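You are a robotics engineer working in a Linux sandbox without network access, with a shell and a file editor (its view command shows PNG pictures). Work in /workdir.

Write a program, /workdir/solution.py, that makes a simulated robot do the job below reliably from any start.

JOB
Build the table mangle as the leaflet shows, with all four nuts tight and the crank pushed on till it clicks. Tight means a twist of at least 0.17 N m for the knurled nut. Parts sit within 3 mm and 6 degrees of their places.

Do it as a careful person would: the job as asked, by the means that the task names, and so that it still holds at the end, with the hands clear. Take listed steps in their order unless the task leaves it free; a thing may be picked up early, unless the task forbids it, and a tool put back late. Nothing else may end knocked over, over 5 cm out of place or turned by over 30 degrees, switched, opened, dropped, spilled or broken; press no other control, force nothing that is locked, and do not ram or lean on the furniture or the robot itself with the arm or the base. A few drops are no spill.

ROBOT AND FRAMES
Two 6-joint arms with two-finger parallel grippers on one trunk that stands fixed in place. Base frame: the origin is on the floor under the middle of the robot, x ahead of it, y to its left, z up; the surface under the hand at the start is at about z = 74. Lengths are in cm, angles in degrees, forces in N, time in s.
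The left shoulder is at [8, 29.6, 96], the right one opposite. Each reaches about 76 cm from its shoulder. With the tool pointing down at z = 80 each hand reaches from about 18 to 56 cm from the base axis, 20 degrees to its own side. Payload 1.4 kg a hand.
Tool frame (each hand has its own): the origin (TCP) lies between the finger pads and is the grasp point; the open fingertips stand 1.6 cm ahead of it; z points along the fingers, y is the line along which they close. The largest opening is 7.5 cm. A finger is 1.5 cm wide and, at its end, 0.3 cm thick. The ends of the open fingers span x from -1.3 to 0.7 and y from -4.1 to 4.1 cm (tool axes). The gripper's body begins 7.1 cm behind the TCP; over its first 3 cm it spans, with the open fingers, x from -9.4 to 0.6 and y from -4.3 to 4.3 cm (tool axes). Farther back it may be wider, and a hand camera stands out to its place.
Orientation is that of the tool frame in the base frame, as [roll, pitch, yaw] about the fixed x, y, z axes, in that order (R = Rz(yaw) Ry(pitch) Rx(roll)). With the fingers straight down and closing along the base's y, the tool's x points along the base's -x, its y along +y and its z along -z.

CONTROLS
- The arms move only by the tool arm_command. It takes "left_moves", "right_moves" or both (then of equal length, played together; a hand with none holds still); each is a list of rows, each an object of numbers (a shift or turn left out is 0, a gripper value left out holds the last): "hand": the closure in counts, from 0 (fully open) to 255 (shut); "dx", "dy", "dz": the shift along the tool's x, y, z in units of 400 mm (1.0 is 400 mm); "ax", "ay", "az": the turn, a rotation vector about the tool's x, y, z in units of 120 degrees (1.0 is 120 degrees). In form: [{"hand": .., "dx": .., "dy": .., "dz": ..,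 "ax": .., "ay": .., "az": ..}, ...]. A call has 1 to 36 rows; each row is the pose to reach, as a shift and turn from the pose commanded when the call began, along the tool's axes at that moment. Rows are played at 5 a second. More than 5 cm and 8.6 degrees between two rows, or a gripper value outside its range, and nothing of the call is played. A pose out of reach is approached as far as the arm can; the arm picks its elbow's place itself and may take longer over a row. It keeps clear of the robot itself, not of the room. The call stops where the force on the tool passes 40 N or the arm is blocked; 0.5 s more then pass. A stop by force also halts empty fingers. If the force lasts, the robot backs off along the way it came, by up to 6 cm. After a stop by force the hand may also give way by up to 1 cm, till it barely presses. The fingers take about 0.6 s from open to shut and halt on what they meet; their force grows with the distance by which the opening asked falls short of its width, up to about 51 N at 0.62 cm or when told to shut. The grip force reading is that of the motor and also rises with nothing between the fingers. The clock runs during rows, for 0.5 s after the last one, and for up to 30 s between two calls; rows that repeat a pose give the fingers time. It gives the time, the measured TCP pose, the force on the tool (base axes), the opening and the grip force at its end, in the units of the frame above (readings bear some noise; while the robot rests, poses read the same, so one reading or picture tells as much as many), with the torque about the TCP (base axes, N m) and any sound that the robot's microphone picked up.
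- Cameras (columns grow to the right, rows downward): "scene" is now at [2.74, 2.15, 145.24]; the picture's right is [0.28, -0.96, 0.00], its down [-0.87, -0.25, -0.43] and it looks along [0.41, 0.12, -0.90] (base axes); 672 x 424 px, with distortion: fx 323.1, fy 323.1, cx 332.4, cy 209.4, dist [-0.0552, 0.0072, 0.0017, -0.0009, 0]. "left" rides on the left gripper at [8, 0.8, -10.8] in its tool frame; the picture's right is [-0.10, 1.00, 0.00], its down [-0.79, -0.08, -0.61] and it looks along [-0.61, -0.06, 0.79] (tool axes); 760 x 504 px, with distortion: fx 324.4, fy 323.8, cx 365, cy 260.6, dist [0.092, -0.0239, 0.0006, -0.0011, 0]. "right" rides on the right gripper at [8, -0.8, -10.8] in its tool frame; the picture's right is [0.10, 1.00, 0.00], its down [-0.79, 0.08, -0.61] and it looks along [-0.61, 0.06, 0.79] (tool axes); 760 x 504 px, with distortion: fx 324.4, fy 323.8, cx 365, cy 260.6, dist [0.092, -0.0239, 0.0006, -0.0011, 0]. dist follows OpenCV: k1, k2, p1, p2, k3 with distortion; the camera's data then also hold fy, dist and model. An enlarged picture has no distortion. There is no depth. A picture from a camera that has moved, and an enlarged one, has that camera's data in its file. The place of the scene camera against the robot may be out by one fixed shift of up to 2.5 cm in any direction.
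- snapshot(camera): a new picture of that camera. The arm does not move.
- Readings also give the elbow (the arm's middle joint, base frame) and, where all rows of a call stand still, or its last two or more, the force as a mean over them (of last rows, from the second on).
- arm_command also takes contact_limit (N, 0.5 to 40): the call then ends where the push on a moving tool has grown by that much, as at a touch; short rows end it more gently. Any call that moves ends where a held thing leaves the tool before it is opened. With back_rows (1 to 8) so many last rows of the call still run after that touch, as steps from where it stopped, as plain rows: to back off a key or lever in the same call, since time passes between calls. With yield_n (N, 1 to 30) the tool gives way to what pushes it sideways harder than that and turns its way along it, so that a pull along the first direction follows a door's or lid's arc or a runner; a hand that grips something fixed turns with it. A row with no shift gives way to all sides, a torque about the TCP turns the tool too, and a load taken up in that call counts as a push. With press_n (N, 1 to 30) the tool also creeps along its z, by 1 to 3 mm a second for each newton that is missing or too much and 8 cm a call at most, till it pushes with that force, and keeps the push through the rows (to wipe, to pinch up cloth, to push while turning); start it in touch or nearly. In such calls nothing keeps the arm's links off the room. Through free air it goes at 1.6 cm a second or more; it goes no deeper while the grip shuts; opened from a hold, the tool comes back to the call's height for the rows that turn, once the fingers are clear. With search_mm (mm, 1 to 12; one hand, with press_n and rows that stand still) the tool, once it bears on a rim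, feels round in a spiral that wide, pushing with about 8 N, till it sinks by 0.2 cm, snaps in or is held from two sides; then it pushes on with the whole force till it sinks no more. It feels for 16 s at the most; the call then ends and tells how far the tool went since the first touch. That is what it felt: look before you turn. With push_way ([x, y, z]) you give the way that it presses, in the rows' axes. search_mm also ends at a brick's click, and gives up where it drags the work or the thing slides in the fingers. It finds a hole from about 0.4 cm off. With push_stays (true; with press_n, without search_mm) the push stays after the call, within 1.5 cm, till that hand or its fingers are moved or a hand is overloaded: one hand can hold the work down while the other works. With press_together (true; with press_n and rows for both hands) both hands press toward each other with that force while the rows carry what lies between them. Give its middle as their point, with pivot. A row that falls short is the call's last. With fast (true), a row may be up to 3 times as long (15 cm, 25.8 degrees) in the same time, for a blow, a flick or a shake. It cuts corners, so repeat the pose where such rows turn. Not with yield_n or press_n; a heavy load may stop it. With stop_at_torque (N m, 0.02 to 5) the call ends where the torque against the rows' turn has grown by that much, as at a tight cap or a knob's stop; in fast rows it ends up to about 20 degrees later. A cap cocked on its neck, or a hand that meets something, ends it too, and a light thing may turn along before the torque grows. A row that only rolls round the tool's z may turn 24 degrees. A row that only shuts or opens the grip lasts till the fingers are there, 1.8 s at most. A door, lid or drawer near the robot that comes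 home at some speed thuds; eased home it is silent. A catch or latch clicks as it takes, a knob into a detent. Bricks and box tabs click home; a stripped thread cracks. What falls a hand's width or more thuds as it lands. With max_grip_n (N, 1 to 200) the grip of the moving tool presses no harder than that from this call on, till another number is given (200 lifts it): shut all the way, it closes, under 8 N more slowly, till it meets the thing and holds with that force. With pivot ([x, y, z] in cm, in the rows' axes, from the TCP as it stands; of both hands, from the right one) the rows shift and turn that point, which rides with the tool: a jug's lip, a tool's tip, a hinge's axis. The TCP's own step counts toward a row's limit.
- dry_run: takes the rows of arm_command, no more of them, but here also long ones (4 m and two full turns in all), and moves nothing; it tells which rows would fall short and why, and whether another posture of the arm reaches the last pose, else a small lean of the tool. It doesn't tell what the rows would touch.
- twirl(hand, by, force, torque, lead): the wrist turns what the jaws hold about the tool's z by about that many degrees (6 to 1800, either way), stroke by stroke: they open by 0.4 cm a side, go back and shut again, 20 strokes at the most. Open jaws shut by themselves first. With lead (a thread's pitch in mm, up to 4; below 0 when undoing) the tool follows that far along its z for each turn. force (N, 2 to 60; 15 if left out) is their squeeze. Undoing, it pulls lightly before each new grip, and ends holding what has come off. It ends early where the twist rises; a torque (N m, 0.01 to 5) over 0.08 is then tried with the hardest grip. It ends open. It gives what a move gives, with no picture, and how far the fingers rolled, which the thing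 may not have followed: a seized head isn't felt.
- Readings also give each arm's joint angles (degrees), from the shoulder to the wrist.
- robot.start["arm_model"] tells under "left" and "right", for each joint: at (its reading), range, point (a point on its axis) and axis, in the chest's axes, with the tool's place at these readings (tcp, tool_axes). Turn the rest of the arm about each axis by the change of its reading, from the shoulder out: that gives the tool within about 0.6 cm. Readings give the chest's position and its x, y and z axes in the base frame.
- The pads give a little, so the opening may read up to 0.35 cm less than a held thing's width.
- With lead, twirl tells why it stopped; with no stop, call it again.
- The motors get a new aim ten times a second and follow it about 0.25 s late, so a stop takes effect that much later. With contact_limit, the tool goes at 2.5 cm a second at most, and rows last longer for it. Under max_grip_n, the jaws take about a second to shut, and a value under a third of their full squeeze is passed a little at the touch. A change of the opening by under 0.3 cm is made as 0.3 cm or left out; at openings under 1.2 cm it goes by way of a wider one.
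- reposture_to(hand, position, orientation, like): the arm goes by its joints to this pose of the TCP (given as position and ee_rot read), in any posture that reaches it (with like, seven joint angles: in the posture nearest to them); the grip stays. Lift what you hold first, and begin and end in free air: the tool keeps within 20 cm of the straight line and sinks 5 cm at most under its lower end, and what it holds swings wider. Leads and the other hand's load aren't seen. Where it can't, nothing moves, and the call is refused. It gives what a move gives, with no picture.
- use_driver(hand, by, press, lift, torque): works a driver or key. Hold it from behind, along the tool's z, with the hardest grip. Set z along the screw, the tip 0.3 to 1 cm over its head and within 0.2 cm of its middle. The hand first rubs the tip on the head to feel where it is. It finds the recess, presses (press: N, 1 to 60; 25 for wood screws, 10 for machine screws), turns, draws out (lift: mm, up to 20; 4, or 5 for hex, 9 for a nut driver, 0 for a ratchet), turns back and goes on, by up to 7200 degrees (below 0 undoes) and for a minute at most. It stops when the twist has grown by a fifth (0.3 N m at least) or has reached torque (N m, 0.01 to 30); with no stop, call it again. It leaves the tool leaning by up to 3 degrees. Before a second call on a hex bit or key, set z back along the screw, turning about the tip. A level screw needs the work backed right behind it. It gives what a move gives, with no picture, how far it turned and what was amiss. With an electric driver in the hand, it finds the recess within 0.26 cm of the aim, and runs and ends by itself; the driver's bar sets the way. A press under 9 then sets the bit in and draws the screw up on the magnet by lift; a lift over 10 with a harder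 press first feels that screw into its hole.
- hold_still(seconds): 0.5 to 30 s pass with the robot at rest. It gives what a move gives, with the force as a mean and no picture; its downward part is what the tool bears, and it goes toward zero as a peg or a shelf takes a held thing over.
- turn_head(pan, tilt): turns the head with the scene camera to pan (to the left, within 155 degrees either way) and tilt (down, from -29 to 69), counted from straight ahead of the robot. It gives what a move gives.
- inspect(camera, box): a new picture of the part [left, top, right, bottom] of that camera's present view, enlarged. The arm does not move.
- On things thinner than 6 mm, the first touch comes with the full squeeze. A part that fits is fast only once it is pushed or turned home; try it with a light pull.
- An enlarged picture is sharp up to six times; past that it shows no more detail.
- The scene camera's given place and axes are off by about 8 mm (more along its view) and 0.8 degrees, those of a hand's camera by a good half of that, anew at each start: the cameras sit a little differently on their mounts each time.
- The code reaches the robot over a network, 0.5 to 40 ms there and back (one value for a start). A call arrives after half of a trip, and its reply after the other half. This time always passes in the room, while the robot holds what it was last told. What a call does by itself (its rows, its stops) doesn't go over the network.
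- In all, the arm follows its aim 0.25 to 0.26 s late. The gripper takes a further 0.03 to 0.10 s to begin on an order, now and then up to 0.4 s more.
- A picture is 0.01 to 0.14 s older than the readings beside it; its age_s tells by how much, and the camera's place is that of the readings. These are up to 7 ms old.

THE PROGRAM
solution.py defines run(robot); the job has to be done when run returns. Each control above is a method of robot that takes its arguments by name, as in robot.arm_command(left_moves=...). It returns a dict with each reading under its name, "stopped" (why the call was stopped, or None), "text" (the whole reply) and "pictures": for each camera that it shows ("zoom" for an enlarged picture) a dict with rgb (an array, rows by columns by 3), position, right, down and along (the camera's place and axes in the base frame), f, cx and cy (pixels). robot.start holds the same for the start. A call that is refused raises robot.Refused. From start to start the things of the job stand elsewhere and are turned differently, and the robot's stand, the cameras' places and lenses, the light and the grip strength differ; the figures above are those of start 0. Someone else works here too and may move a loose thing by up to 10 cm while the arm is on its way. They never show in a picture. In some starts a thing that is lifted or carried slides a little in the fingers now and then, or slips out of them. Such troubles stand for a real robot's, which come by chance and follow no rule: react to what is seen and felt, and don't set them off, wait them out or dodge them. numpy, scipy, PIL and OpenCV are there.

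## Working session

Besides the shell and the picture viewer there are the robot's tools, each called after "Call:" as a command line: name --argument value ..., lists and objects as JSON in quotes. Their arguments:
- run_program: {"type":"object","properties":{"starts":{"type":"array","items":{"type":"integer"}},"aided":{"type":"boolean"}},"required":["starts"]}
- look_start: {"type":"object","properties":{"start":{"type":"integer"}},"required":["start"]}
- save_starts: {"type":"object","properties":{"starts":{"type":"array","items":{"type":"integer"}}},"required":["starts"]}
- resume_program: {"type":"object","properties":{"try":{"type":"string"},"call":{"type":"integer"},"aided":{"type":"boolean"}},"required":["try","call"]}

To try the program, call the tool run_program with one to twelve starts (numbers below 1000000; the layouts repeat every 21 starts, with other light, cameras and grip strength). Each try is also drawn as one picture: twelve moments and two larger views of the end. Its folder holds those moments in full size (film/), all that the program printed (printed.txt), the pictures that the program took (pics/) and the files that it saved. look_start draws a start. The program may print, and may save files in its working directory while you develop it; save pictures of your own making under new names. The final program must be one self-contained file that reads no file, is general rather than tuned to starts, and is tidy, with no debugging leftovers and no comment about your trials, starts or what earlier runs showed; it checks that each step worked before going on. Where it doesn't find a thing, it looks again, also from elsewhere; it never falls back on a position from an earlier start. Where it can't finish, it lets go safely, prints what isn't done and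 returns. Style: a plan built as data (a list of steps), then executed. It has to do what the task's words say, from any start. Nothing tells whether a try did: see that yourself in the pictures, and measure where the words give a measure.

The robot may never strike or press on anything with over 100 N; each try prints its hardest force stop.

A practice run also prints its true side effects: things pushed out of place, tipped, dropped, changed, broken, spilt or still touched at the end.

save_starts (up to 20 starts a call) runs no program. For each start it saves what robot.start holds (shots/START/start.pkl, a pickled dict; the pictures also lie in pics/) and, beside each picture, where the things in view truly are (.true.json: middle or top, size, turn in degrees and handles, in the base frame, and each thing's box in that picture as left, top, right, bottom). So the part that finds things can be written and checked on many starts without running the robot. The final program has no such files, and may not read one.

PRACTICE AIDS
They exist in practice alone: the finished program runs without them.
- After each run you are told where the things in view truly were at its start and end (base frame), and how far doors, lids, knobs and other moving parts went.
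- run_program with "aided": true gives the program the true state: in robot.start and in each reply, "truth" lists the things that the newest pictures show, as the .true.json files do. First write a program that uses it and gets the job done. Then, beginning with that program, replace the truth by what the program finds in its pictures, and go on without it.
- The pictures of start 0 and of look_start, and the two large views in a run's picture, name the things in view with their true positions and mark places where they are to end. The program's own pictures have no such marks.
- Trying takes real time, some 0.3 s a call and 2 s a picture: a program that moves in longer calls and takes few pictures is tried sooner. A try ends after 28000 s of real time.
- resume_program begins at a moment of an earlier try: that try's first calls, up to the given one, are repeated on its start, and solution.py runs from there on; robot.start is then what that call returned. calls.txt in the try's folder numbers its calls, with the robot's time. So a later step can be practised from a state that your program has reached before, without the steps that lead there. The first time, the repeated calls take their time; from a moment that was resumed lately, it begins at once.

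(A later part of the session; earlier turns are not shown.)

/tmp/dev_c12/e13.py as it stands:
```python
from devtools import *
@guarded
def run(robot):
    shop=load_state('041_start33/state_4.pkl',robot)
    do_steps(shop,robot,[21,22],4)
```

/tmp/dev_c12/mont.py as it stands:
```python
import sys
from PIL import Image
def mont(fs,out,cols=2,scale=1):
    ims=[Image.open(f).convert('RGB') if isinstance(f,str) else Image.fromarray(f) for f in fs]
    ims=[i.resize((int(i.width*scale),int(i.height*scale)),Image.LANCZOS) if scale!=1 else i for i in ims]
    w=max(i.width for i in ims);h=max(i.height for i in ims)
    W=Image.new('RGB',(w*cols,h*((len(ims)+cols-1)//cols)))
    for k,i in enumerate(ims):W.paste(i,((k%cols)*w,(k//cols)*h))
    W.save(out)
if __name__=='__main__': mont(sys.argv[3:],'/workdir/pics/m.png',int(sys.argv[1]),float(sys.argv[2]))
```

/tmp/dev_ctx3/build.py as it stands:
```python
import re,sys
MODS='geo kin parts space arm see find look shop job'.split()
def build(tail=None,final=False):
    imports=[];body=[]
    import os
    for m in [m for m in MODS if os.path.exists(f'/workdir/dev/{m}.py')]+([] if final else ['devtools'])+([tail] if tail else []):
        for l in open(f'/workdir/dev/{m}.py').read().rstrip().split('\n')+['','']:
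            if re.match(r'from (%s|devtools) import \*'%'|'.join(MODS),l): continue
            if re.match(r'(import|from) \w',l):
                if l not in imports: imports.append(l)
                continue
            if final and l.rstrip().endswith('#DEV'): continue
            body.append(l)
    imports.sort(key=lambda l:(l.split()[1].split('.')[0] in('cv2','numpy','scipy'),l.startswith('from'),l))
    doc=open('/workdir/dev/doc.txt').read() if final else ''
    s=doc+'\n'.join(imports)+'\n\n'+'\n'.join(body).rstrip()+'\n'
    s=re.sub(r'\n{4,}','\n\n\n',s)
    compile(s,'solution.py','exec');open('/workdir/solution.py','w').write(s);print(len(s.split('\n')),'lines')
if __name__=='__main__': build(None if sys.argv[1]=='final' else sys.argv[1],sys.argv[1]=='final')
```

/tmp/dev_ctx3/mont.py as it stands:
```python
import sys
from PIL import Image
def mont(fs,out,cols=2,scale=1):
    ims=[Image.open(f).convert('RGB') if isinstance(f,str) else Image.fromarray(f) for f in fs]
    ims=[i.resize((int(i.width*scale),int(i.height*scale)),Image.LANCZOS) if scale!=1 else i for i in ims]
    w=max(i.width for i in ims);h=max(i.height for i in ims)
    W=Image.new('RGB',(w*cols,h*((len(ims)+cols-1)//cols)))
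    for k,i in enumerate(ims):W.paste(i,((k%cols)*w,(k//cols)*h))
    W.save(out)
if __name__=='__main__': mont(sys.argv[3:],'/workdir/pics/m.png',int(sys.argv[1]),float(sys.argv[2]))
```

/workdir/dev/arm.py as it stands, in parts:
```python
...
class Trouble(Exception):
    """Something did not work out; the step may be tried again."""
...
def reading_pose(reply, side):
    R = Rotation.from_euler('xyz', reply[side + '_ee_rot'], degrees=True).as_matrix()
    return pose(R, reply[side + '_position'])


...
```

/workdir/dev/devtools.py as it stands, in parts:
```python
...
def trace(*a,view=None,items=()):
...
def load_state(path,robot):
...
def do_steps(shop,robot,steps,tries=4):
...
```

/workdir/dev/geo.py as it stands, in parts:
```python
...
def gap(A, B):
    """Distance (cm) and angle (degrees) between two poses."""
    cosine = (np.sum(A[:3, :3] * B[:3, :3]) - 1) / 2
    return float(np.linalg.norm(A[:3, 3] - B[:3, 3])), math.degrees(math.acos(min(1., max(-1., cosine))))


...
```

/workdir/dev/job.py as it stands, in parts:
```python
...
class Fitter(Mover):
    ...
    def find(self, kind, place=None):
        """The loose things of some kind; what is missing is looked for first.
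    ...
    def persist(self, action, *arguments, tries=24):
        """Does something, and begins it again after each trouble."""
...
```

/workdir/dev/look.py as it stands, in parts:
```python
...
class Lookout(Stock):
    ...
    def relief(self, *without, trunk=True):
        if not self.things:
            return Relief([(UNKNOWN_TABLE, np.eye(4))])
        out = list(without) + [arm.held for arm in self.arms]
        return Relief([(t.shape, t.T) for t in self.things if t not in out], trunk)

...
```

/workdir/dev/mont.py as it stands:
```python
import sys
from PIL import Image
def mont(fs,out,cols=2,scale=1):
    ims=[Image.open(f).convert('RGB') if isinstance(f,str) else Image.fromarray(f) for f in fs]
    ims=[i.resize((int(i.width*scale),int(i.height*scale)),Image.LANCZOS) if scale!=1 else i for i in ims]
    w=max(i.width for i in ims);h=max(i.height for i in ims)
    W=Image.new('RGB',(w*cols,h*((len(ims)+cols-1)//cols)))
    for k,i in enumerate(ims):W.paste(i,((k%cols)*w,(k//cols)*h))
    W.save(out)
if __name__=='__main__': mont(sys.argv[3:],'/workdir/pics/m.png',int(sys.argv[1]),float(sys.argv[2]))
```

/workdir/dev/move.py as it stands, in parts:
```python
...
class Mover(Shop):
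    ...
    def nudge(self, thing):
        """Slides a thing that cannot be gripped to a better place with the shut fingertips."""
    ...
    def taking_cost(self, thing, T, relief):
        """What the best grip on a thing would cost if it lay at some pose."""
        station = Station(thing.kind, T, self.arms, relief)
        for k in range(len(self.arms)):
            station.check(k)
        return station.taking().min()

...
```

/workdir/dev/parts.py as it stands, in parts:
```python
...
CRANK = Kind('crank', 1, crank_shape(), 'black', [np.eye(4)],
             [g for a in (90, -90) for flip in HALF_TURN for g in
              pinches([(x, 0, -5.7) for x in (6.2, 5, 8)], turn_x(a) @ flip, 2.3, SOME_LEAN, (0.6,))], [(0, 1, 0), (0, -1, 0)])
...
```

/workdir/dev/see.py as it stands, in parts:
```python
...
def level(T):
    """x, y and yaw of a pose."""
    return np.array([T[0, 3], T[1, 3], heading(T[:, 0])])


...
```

```bash
cd /workdir/dev; cat e13.py e11.py build.py; nproc; free -g | head -2; sed -n 55,100p devtools.py
```

```text
from devtools import *
@guarded
def run(robot):
    shop=load_state('044_start38/state_0.pkl',robot)
    do_steps(shop,robot,[1],2)
from devtools import *
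@guarded
def run(robot):
    shop=Fitter(robot);DEV['shop']=shop
    shop.prepare();save_state(shop,'map')
    do_steps(shop,robot,range(len(PLAN)),9)
    shop.clear_hands()
    if robot.truth: truth(robot,'')
import re,sys
MODS='geo kin parts space arm see find look shop move job'.split()
def build(tail=None,final=False):
    imports=[];body=[]
    import os
    for m in [m for m in MODS if os.path.exists(f'/workdir/dev/{m}.py')]+([] if final else ['devtools'])+([tail] if tail else []):
        for l in open(f'/workdir/dev/{m}.py').read().rstrip().split('\n')+['','']:
            if re.match(r'from (%s|devtools) import \*'%'|'.join(MODS),l): continue
            if re.match(r'(import|from) \w',l):
                if l not in imports: imports.append(l)
                continue
            if final and l.rstrip().endswith('#DEV'): continue
            body.append(l)
    imports.sort(key=lambda l:(l.split()[1].split('.')[0] in('cv2','numpy','scipy'),l.startswith('from'),l))
    doc=open('/workdir/dev/doc.txt').read() if final else ''
    s=doc+'\n'.join(imports)+'\n\n'+'\n'.join(body).rstrip()+'\n'
    s=re.sub(r'\n{4,}','\n\n\n',s)
    compile(s,'solution.py','exec');open('/workdir/solution.py','w').write(s);print(len(s.split('\n')),'lines')
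if __name__=='__main__': build(None if sys.argv[1]=='final' else sys.argv[1],sys.argv[1]=='final')
2
               total        used        free      shared  buff/cache   available
Mem:               3           0           3           0           0           3
        _P(f).dump((DEV['calls'],shop))
    trace('STATE',tag,'t=%.0f'%shop.left.reply['t'],'real=%.0f'%(time.time()-DEV['t0']))
def load_state(path,robot):
    class U(pickle.Unpickler):
        def persistent_load(s,p):
            K={k.name:k for k in PARTS+FIXTURES}
            return {'kind':lambda:K[p[1]],'shape':lambda:K[p[1]].shape,'robot':lambda:robot,'class':lambda:globals()[p[1]],'reply':lambda:robot.start}[p[0]]()
    DEV['calls'],shop=U(open('/workdir/runs/'+path,'rb')).load();shop.__class__=Fitter;DEV['shop']=shop
    shop.dropped=getattr(shop,'dropped',False);shop.frame_in_scene=getattr(shop,'frame_in_scene',np.eye(4))
    for a in shop.arms: a.shunned=getattr(a,'shunned',[]);a.clicked=getattr(a,'clicked',False);a.measured=reading_pose(robot.start,a.side) if a.side+'_position' in robot.start else a.measured
    if len(shop.left.errors)!=len(ERROR_MEAN):
        for a in shop.arms: a.errors=ERROR_MEAN*ERROR_SIGNS[a.side]
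        shop.carry(fit_errors(shop.arms,shop.sightings))
    return shop
def upright(shop):
    for t in shop.of_kind(WOOD):
        if t.T[2,2]<-.5: t.T=WOOD.turned_over(t.T)
REC=[]
_play=Arm.play
def _play2(self,commands,*a,**k):
    r=_play(self,commands,*a,**k)
    REC.append((DEV['calls'],self.side,np.array(commands[-1]),self.measured,np.array(self['wrist_force']),np.array(self['torque']),self['width'],r))
    return r
Arm.play=_play2
def guarded(f):
    def run(robot):
        robot=Counted(robot)
        try: f(robot)
        except Exception: trace(traceback.format_exc())
        pickle.dump(REC,open('rec.pkl','wb'));trace('END real=%.0f'%(time.time()-DEV['t0']))
    return run
def dbg_view(run,n):
    import glob
    d=glob.glob('/workdir/runs/%03d_*'%run)[0];m=pickle.load(open(d+'/dbg/%03d.pkl'%n,'rb'))
    js=[(f,json.load(open(f))) for f in sorted(glob.glob(d+'/pics/*_zoom.json'))]
    ref=cv2.imread(d+'/dbg/%03d.jpg'%n).astype(float)
    c=[(np.abs(cv2.imread(f[:-4]+'png')-ref).mean(),f,j) for f,j in js if abs(j['f']-m['f'])<.6 and abs(j['cx']-m['c'][0])<.6 and abs(j['cy']-m['c'][1])<.6]
    _,f,j=min(c,key=lambda x:x[0]);v=View(dict(j,rgb=cv2.imread(f[:-4]+'png')[...,::-1]),m['T'])
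    v.tool,v.items,v.width,v.file=m['tool'],m['items'],m['width'],f
    if v.tool is not None: v.cover=[(hand(v.width)[0],v.tool,.12)]
    return v
def truth(robot,*names,fresh=True):
    t=robot.snapshot(camera='scene')['truth'] if fresh else robot.truth;F=[x for x in t if x['name']=='mangle frame'][0];c=np.array(F['centre'])-(0,0,10.7)
    yaw=F['yaw'] if 'shop' not in DEV or abs(wrap(F['yaw']-level(DEV['shop'].frame.T)[2]))<90 else F['yaw']+180
    for x in t:
        if any(n in x['name'] for n in names):
```

```bash
cd /workdir/dev; export PYTHONPATH=.:$PYTHONPATH; sed -i "s/    shop.dropped=getattr(shop,'dropped',False);/    shop.ghosts=getattr(shop,'ghosts',[]);shop.dropped=getattr(shop,'dropped',False);/" devtools.py; grep -h 'STATE 0 ' ../runs/047_start4[49]/log.txt; cat > e13.py <<'E'
from devtools import *
@guarded
def run(robot):
    def off(p):
        return gap(load_state(p,robot).left.commanded,reading_pose(robot.start,'left'))[0]
    p=min(('047_start44/state_0.pkl','047_start49/state_0.pkl'),key=off)
    shop=load_state(p,robot)
    do_steps(shop,robot,[1],6)
    if '44' in p:
        def crank():
            c=shop.find(CRANK)[0]; trace('crank at',c.centre,level(c.T))
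            if not np.isfinite(shop.taking_cost(c,c.T,shop.relief(c))):
                shop.nudge(c); raise Trouble('nudged')
        shop.persist(crank,tries=5)
E
python3 build.py e13
```

```text
c346 STATE 0 t=768 real=1402
c343 STATE 0 t=726 real=1264
3456 lines
```

Call:
resume_program --try "047_start44" --call 346 --aided true

```text
start 44: the program ran to its end; ended at 1109 s after 176 calls; force stops 2, the hardest at 46 N; side effects: none; picture: runs/048_start44/film.png
truly, at the start (base frame, cm): mangle frame middle [56.2, 41.4, 84.7], turned -172.0 degrees; drive roller middle [44.2, 57.6, 77.4], turned 90.0 degrees; top roller middle [42.9, 66.3, 77.4], turned -90.0 degrees; wooden bearing middle [34.8, -2.7, 76.0], turned 33.0 degrees; brass bearing middle [50.6, 19.1, 76.1], turned -91.0 degrees; coil spring middle [64.1, -6.6, 75.3], turned 112.0 degrees; feed board middle [44.5, 13.6, 74.6], turned -92.0 degrees; wooden bearing middle [45.0, -20.3, 75.1], turned -31.0 degrees; brass bearing middle [52.2, -14.3, 76.1], turned -32.0 degrees; coil spring middle [44.6, -14.3, 75.3], turned 172.0 degrees; feed board middle [57.6, 5.6, 74.6], turned -92.0 degrees; top rail middle [32.0, 36.4, 75.9], turned -85.0 degrees; knurled nut middle [33.1, 18.2, 74.8], turned 10.0 degrees; knurled nut middle [29.1, -7.2, 75.7], turned 117.0 degrees; knurled nut middle [32.8, 7.9, 75.7], turned -95.0 degrees; knurled nut middle [38.2, 18.0, 74.8], turned 119.0 degrees
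truly, at the end (base frame, cm): mangle frame middle [38.5, 35.9, 84.7], turned -89.0 degrees; drip pan middle [38.5, 35.8, 76.4], turned 91.0 degrees; drive roller middle [44.2, 57.6, 77.4], turned 88.0 degrees; top roller middle [42.9, 66.2, 77.4], turned -89.0 degrees; wooden bearing middle [34.8, -2.7, 76.0], turned 33.0 degrees; brass bearing middle [47.9, 12.2, 76.1], turned 150.0 degrees; coil spring middle [64.1, -6.6, 75.3], turned 112.0 degrees; feed board middle [58.8, -18.9, 74.6], turned -150.0 degrees; wooden bearing middle [45.0, -20.3, 75.1], turned -31.0 degrees; brass bearing middle [52.2, -14.3, 76.1], turned -32.0 degrees; coil spring middle [44.6, -14.3, 75.3], turned 172.0 degrees; feed board middle [57.6, 5.6, 74.6], turned -92.0 degrees; top rail middle [43.5, -6.5, 75.9], turned 61.0 degrees; knurled nut middle [33.1, 18.2, 74.8], turned 10.0 degrees; knurled nut middle [29.1, -7.2, 75.7], turned 117.0 degrees; knurled nut middle [32.8, 7.9, 75.7], turned -95.0 degrees
```

Call:
resume_program --try "047_start49" --call 343 --aided true

```text
start 49: the program ran to its end; ended at 1693 s after 642 calls; force stops 1, the hardest at 42 N; side effects: none; picture: runs/049_start49/film.png
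truly, at the start (base frame, cm): mangle frame middle [46.8, 14.6, 84.7], turned 167.0 degrees; drip pan middle [32.2, 58.0, 75.0], turned 18.0 degrees; drive roller middle [47.1, 35.9, 77.4], turned 92.0 degrees; top roller middle [45.4, 44.5, 77.4], turned -88.0 degrees; wooden bearing middle [54.7, -5.0, 75.1], turned -40.0 degrees; brass bearing middle [41.8, -10.4, 76.1], turned -25.0 degrees; coil spring middle [38.3, -29.7, 75.3], turned -132.0 degrees; feed board middle [34.5, -17.0, 74.6], turned -90.0 degrees; wooden bearing middle [43.0, -22.3, 75.1], turned -94.0 degrees; brass bearing middle [21.4, -23.9, 77.0], turned -59.0 degrees; coil spring middle [22.8, -36.2, 75.3], turned -87.0 degrees; feed board middle [48.5, -17.0, 74.6], turned -90.0 degrees; top rail middle [23.1, 26.4, 75.9], turned 87.0 degrees; knurled nut middle [18.7, 2.3, 74.8], turned 40.0 degrees; knurled nut middle [34.7, -44.5, 74.8], turned -56.0 degrees; knurled nut middle [42.9, -31.6, 74.8], turned 108.0 degrees
truly, at the end (base frame, cm): mangle frame middle [35.0, 13.2, 84.7], turned -142.0 degrees; drip pan middle [35.1, 13.1, 76.4], turned 38.0 degrees; drive roller middle [47.1, 35.9, 77.4], turned 92.0 degrees; top roller middle [45.4, 44.5, 77.4], turned -88.0 degrees; wooden bearing middle [54.7, -5.0, 75.1], turned -40.0 degrees; brass bearing middle [39.8, -18.5, 76.1], turned -26.0 degrees; coil spring middle [38.3, -29.7, 75.3], turned -132.0 degrees; feed board middle [34.5, -17.0, 74.6], turned -90.0 degrees; wooden bearing middle [43.0, -22.3, 75.1], turned -94.0 degrees; brass bearing middle [21.4, -23.9, 77.0], turned -59.0 degrees; coil spring middle [22.8, -36.2, 75.3], turned -87.0 degrees; feed board middle [48.5, -17.0, 74.6], turned -90.0 degrees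; top rail middle [33.0, 69.8, 75.9], turned 0.0 degrees; knurled nut middle [18.7, 2.3, 74.8], turned 40.0 degrees; knurled nut middle [34.7, -44.5, 74.8], turned -56.0 degrees; knurled nut middle [42.9, -31.6, 74.8], turned 108.0 degrees
```

```bash
cd /workdir; W=140 ./L 048_start44 0 9999 ' (sided|room|rest|side|frame|collar|lower|held|ERR|missing|small) ' | grep -v ' align ' | head -50; echo; grep -E 'TROUBLE|in\?|verify|rocked' runs/049_start49/log.txt | cut -c1-100 | head -50
```

```text
c346 STEP 1 fit drip pan
c346 nudge drip pan 2.30 left [-5.66 -5.66 0] [-4.48 -4.50 2.10] [.30 .13 -.94] True
c351 refine drip pan .46 [-.14 -.22 -.06] .52 #1
c351 confirm drip pan .72 1.00
c361 nudged [-6.54 -6.83 -.52] [1.70 3.50 .70]
c362 TROUBLE no grip is to be had on the drip pan
c377 small
c380 small
c380 legs drip pan 1 7.49 left leans 39.96 40 [35.09 79.06 74.99] [38.47 35.94 75.40]
c383 refine drip pan .38 [-.12 -.09 -.06] .48 #4
c383 confirm drip pan .65 .46
c386 refine drip pan .28 [.02 -.02 0] .61 #5
c386 refine drip pan .31 [.01 -.12 .01] .14 #6
c387 TROUBLE the drip pan is no longer where it was
c400 small
c403 small
c403 legs drip pan 1 11.46 left leans 39.94 40 [35.06 79.03 75.09] [38.47 35.94 75.40]
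c406 refine drip pan .35 [-.16 -.47 -.01] 1.32 #9
c406 confirm drip pan .59 .45
c409 refine drip pan .29 [0 0 -.04] .29 #10
c411 gripped drip pan 5.45 50 [-.02 -.07 .03 .06 -.23 .12]
c429 rock [-.47 .51 1.91 10.13 3.78 -.36] [-.41 .01 -1.40]
c430 rock [-.40 .50 1.18 10.37 3.79 -.54] [-.78 .20 3.10]
c431 rock [.09 .51 .97 10.35 3.08 -.63] [-1.81 -.77 .11]
c432 rock [.11 .48 1.18 10.15 2.67 -.53] [-1.81 -.17 -2.09]
c433 rock [.10 .49 .56 10.36 -.29 -.44] [-1.69 -.08 1.61]
c434 rock [-.06 -.48 .40 9.01 .23 -.18] [-1.46 2.22 1.61]
c435 rock [.09 -.48 .49 8.03 .07 -.30] [-2.00 1.34 -3.89]
c437 rock [.02 -.52 .09 -.99 -.22 -.28] [-2.19 1.33 -1.29]
c438 rock [-.07 -.36 -.06 -.86 .46 -.12] [-1.00 -1.10 4.10]
c439 rock [-.16 -.25 -.03 -.53 .54 -.04] [.39 -2.32 4.69]
c439 rocked [.16 .25 -.03 .53 -.54 -.04] [-2.30 -.40 4.70]
c441 in? [.04 .09 .10 .49 .51 -.05]
c445 fitted drip pan .67 [.02 .07 .07 -.31 .23 -.16] #32
c445 verify .67 (0.12 .08 .41)
c446   TRUE drip pan [.10 0 2.40] -180 tilt 0 [1.40 3.40]
c447 STATE 1 t=950 real=815
c447 crank at [66.42 67.62 75.30] [61.41 69.92 6.45]
c447 nudge crank 2.88 left [3.62 -13.52 0] [-1.44 -1.78 1.18] [.68 .33 -.65] True
c447 TROUBLE no free way for the left arm
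c447 crank at [66.42 67.62 75.30] [61.41 69.92 6.45]
c447 nudge crank 2.90 left [0 -8.00 0] [-.94 -3.31 1.82] [.61 .24 -.75] True
c452 refine crank .60 [-.29 .09 .13] 1.09 #33
c452 confirm crank .69 1.00
c460 nudged [-1.36 -9.43 -1.77] [1.20 1.20 .70]
c461 TROUBLE nudged
c474 small
c474 crank at [66.36 68.09 75.36] [61.12 69.83 12.69]
c474 nudge crank 3.09 left [3.62 -13.52 0] [-.85 -2.60 1.68] [.38 .65 -.66] True
c478 refine crank .55 [-.05 -.30 .08] .87 #35

c403 rocked [-0.04 -0.01 0.17 0.09 0.44 0.14] [-0.60 -0.30 8.70]
c405 in? [-0.06 0.02 0.19 0.21 -0.16 -0.60]
c409 verify 0.54 (0.64 0.01 6.40)
c413 verify 0.53 (0.46 0.14 0.66)
c417 verify 0.57 (0.29 0.12 0.35)
c417 TROUBLE the drip pan does not sit in its place
c450 rocked [-0.22 0.36 0.75 0.65 0.79 -0.57] [2.10 1.30 27.20]
c470 rocked [-0.16 0.02 0.34 0.23 0.03 0.26] [2.20 -0.60 18.50]
c472 in? [-0.26 -0.02 0.51 0.06 2.31 0.12]
c514 rocked [0.31 -0.03 0.48 0.09 -0.40 -0.16] [2.70 -0.20 20.00]
c516 in? [0.47 0.03 0.59 -0.17 -0.85 -0.64]
c536 rocked [-0.25 0.02 0.40 -0.05 0.78 0.19] [1.50 -1.60 14.10]
c538 in? [-0.30 0.02 0.17 -0.13 -0.56 -0.54]
c542 verify 0.44 (0.30 0.02 2.79)
c546 verify 0.61 (0.43 0.15 0.89)
c550 verify 0.58 (0.39 0.11 0.57)
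c550 TROUBLE the drip pan does not sit in its place
c604 rocked [-0.58 0.10 0.19 -0.28 2.01 -1.09] [0.80 0.30 5.90]
c606 in? [-0.43 0.14 0.39 -0.30 1.46 -1.37]
c644 rocked [-0.10 -0.01 -0.00 0.23 0.31 0.04] [0.50 -0.60 1.90]
c646 in? [-0.04 0.07 0.04 0.12 0.13 -0.09]
c650 verify 0.64 (0.61 0.02 7.06)
c654 verify 0.53 (0.39 0.14 0.36)
c658 verify 0.52 (0.42 0.16 0.28)
c658 TROUBLE the drip pan does not sit in its place
c701 rocked [0.13 0.02 0.54 -0.05 -0.58 0.05] [1.30 -0.10 23.40]
c703 in? [0.33 -0.01 0.28 -0.11 -4.74 -0.36]
c749 rocked [0.42 -0.10 0.36 -0.17 -0.97 -0.27] [3.90 1.20 16.00]
c751 in? [0.54 0.02 0.48 -0.27 -1.29 -0.74]
c793 rocked [0.05 0.06 0.55 0.19 -0.17 -0.11] [1.80 0.80 20.20]
c795 in? [0.17 0.02 0.27 0.08 -3.49 -0.52]
c799 verify 0.42 (1.06 0.05 10.42)
c803 verify 0.45 (0.27 0.17 1.33)
c807 verify 0.47 (0.87 0.14 1.91)
c807 TROUBLE the drip pan does not sit in its place
c861 rocked [-0.22 0.04 0.33 -0.18 0.77 -0.77] [3.00 0.20 14.90]
c863 in? [-0.11 0.03 0.40 -0.26 0.22 -0.68]
c887 rocked [-0.18 -0.02 0.35 0.05 0.64 -0.06] [0.10 0.60 14.50]
c889 in? [-0.09 0.05 0.41 -0.04 -1.30 -0.53]
c914 TROUBLE the left arm was stopped: stopped in row 6 (left hand): the arm was blocked; the comman
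c971 rocked [-0.12 -0.01 0.22 0.10 0.61 -0.09] [-0.70 -3.50 10.50]
c973 in? [-0.29 -0.09 0.04 0.00 -3.01 -0.30]
c977 verify 0.61 (0.59 0.04 7.13)
c981 verify 0.48 (0.33 0.04 1.50)
c985 verify 0.55 (0.38 0.15 0.42)
c985 TROUBLE the drip pan does not sit in its place
```

```bash
cd /workdir; W=140 ./L 048_start44 474 9999 ' (sided|room|rest|side|frame|collar|lower|held|ERR|missing|small|refine|confirm) ' | grep -v ' align '; W=140 ./L 049_start49 380 417 ' (sided|room|rest|side|collar|lower|missing|small) ' | tail -24; W=140 ./L 049_start49 436 472 ' (sided|room|rest|side|collar|lower|missing|small|frame|held) '; grep TRUE runs/049_start49/log.txt
```

```text
c474 small
c474 crank at [66.36 68.09 75.36] [61.12 69.83 12.69]
c474 nudge crank 3.09 left [3.62 -13.52 0] [-.85 -2.60 1.68] [.38 .65 -.66] True
c485 nudged [3.68 -14.94 -.43] [-3.80 1.80 5.40]
c486 TROUBLE nudged
c500 small
c500 crank at [69.53 52.08 75.28] [64.03 52.41 27.54]
c500 nudge crank 1.78 left [-7.00 -12.12 0] [.06 -.11 .75] [.67 -.05 -.74] False
c508 nudged [-7.21 -13.44 .25] [1.70 1.60 1.60]
c509 TROUBLE nudged
c522 small
c522 crank at [62.95 39.87 75.36] [57.48 40.55 23.95]
c522 END real=998
c395 rock [.18 .50 1.12 10.24 3.39 -.19] [-2.96 -.37 2.59]
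c396 rock [.15 .50 1.16 10.24 3.39 -.19] [-2.08 -.41 -1.31]
c397 rock [.09 .51 .72 10.09 .50 -.39] [-.41 -1.33 2.10]
c398 rock [-.04 -.18 .65 9.61 .49 .11] [-.62 4.78 2.18]
c399 rock [.01 -.18 .71 8.81 .32 .21] [-.40 -.20 -.70]
c401 rock [.11 -.14 .24 .09 .15 .34] [-.94 1.74 2.39]
c402 rock [-.01 -.05 .18 -.11 .25 .24] [1.35 -.79 9.31]
c403 rock [-.04 -.01 .17 .09 .44 .14] [-.69 .15 8.70]
c403 rocked [-.04 -.01 .17 .09 .44 .14] [-.60 -.30 8.70]
c404 held drip pan .54 [.27 .01 .38 -.06 -.93 -.06] #35
c405 frame .67 [.06 .07 -.06 -.03 -.08 .08] merits [114.04] #36
c405   ERR drip pan [-.08 .16 .19] tilt .35 [0]
c405 in? [-.06 .02 .19 .21 -.16 -.60]
c409 frame .73 [.04 -.03 .12 .12 -.19 .20] merits [83.62 83.71 83.58 83.15 83.60] #38
c409 fitted drip pan .54 [-.01 .10 .33 6.39 -.09 -.25] #40
c409 verify .54 (0.64 .01 6.40)
c413 frame .70 [.07 .07 -.04 -.17 .25 -.14] merits [84.22 84.06 68.29 84.07 84.20] #41
c413 fitted drip pan .53 [.03 .12 .38 -.57 .32 -.11] #43
c413 verify .53 (0.46 .14 .66)
c417 frame .61 [-.12 .05 -.01 .20 -.01 -.41] merits [78.89 78.19 78.88 78.87 78.89] #44
c417 fitted drip pan .57 [0 .13 .23 .10 .33 -.01] #46
c417 verify .57 (0.29 .12 .35)
c417 TROUBLE the drip pan does not sit in its place
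c417 legs drip pan 1 .69 left leans -.52 -.19 [34.93 13.26 76.59] [35.00 13.16 75.36]
c438   ERR drip pan [-.25 .11 .54] tilt .18 [1]
c438 align drip pan .91 .13 [-.17 .05 1.14 -.17 -.22 -.31] 
c440 rock [-.15 .35 2.00 9.61 2.89 -.56] [.30 .40 1.80]
c441 rock [-.23 .48 1.25 10.01 3.06 -.68] [.11 .84 9.30]
c442 rock [.20 .47 1.22 10.30 3.15 -.59] [-3.01 1.22 8.29]
c443 rock [.19 .44 1.31 10.20 3.06 -.58] [-.47 -1.40 2.51]
c444 rock [.03 .44 1.13 9.65 .65 -1.04] [1.19 -1.00 14.21]
c445 rock [.01 .23 1.12 10.25 .45 -.91] [1.75 4.14 15.08]
c446 rock [.03 .20 1.15 9.55 .38 -.91] [1.67 1.40 10.20]
c448 rock [-.03 .05 .93 .05 .32 -.47] [2.23 1.51 21.10]
c449 rock [-.17 .31 .80 .35 .60 -.57] [3.27 -.04 27.30]
c450 rock [-.22 .36 .75 .65 .79 -.57] [2.43 -.14 27.20]
c450 rocked [-.22 .36 .75 .65 .79 -.57] [2.10 1.30 27.20]
c454   ERR drip pan [-.24 .06 .44] tilt 1.28 [1]
c454 align drip pan 1.76 .33 [.02 .10 1.44 -.11 1.21 -.36] 
c458   ERR drip pan [-.23 .08 .46] tilt .49 [1]
c458 align drip pan .91 .09 [-.03 .18 1.16 .13 .27 .20] 
c460 rock [-.30 .42 1.85 9.88 3.40 -.22] [.62 1.29 0]
c461 rock [-.33 .51 1.11 10.38 3.09 -.18] [-.43 .60 4.00]
c462 rock [.06 .52 .99 10.66 2.81 .05] [-4.45 .79 2.39]
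c463 rock [.05 .53 1.05 10.26 2.70 -.14] [-4.26 -.12 -.80]
c464 rock [-.13 .46 .79 10.03 .88 -.56] [.41 .72 7.00]
c465 rock [-.17 -.15 .80 9.85 .47 .08] [1.45 2.57 8.29]
c466 rock [-.12 -.15 .81 8.94 .40 .06] [.58 1.59 4.99]
c468 rock [.04 -.08 .42 .22 -.16 .57] [-1.86 .58 9.00]
c469 rock [-.08 -.03 .34 .43 .03 .37] [.44 -.15 17.70]
c470 rock [-.16 .02 .34 .23 .03 .26] [1.36 -1.74 18.51]
c470 rocked [-.16 .02 .34 .23 .03 .26] [2.20 -.60 18.50]
c472   ERR drip pan [-.24 .12 .51] tilt 2.35 [1]
c472 in? [-.26 -.02 .51 .06 2.31 .12]
```

```bash
cd /workdir/dev; export PYTHONPATH=.:$PYTHONPATH; rm -f ../pics/m.png; python3 mont.py 2 0.9 ../runs/049_start49/dbg/{040,043,046,045}.jpg; sed -n '/^class Shape/,/^class View/p' geo.py | head -110
```

```text
class Shape:
    """Union of solids with sample points on its edges; wires are extra lines such as the rims of holes.

    doubt tells how far the edges that show in a picture may lie from these."""

    def __init__(self, solids, wires=(), spacing=0.25, layout=None, doubt=0.08):
        self.solids, self.doubt = solids, doubt
        self.planes = np.vstack([s.planes for s in solids])
        self.first = np.cumsum([0] + [len(s.planes) for s in solids[:-1]])
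        self.corners = np.vstack([s.corners for s in solids])
        self.centres = np.array([s.corners.mean(0) for s in solids])
        self.radii = np.array([np.linalg.norm(s.corners - c, axis=1).max() for s, c in zip(solids, self.centres)])
        self.lo, self.hi = self.corners.min(0), self.corners.max(0)
        self.centre = (self.lo + self.hi) / 2
        self.radius = np.linalg.norm(self.corners - self.centre, axis=1).max()
        segments = [np.hstack([s.corners[s.edges[:, 0]], s.corners[s.edges[:, 1]],
                               s.planes[s.edges[:, 2], :3], s.planes[s.edges[:, 3], :3]]) for s in solids if s.drawn]
        segments += [np.hstack([w[:-1], w[1:], np.zeros((len(w) - 1, 6))]) for w in wires]
        tags = [s.tag for s in solids if s.drawn] + ['wire'] * len(wires)
        tags = np.repeat(tags, [len(s) for s in segments])
        segments = np.vstack(segments) if segments else np.zeros((0, 12))
        a, b, n1, n2 = np.split(segments, 4, axis=1)
        if layout is None:
            length = np.linalg.norm(b - a, axis=1)
            marks = np.arange(spacing / 2, length.sum(), spacing)
            index = np.searchsorted(np.cumsum(length), marks)
            long = np.nonzero(length > 1.5 * spacing)[0]
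            counts = np.round(length[long] / spacing).astype(int)
            short = length[index] <= 1.5 * spacing
            along = np.r_[1 - (np.cumsum(length)[index] - marks)[short] / length[index[short]],
                          np.concatenate([(np.arange(c) + 0.5) / c for c in counts] + [[]])]
            index = np.r_[index[short], np.repeat(long, counts)]
            keep = self._exposed(a[index] + along[:, None] * (b - a)[index], unit(b - a)[index], n1[index], n2[index])
            layout = index[keep], along[keep]
        self.layout = index, along = layout
        self.points = a[index] + along[:, None] * (b - a)[index]
        self.tangents, self.n1, self.n2, self.tags = unit(b - a)[index], n1[index], n2[index], tags[index]
        self.wire = ~self.n1.any(1)
        self.smooth = (self.n1 * self.n2).sum(1) > 0.93

    def _exposed(self, points, tangents, n1, n2):
        """Edge samples that are neither buried nor on a flat seam between two solids."""
        keep = np.ones(len(points), bool)
        smooth = (n1 * n2).sum(1) > 0.93
        keep[smooth] = self.distance(points[smooth] + 0.004 * n1[smooth]) > 0
        sharp = np.nonzero(n1.any(1) & ~smooth)[0]
        u, v = n1[sharp], np.cross(tangents[sharp], n1[sharp])
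        filled = sum(self.distance(points[sharp] + 0.02 * (math.cos(a) * u + math.sin(a) * v)) < 0
                     for a in (np.arange(24) + 0.5) * np.pi / 12)
        keep[sharp] = (np.abs(filled - 12) > 1) & (filled < 23)
        return keep

    def distance(self, X):
        """Lower bound of the distance from points to the shape, negative inside."""
        if not len(X):
            return np.zeros(0)
        return np.maximum.reduceat(X @ self.planes[:, :3].T + self.planes[:, 3], self.first, axis=1).min(1)

    def blocks(self, X, eye, grow=-0.015):
        """Which of the points are hidden from the eye by this shape."""
        hidden = np.zeros(len(X), bool)
        ray = eye - X
        reach = (ray * ray).sum(1)
        for solid, centre, radius in zip(self.solids, self.centres, self.radii):
            t = np.clip(((centre - X) * ray).sum(1) / reach, 0, 1)
            near = np.nonzero((np.linalg.norm(X + t[:, None] * ray - centre, axis=1) < radius + abs(grow)) & ~hidden)[0]
            if len(near):
                d = X[near] @ solid.planes[:, :3].T + solid.planes[:, 3] - grow
                rate = ray[near] @ solid.planes[:, :3].T
                rate[rate == 0] = 1e-12
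                t = -d / rate
                hidden[near] = np.where(rate < 0, t, 0).max(1).clip(0) < np.where(rate > 0, t, 1).min(1).clip(None, 1)
        return hidden

    def outline(self, eye):
        """Indices of the edge samples in sight of the eye, and which of them lie on a silhouette."""
        view = eye - self.points
        f1, f2 = (view * self.n1).sum(1) > 0, (view * self.n2).sum(1) > 0
        index = np.nonzero(self.wire | (f1 != f2) | (f1 & f2 & ~self.smooth))[0]
        index = index[~self.blocks(self.points[index], eye)]
        return index, (f1 != f2)[index]


# ---------------------------------------------------------------- pictures

NEAREST = 0.5


class View:
```

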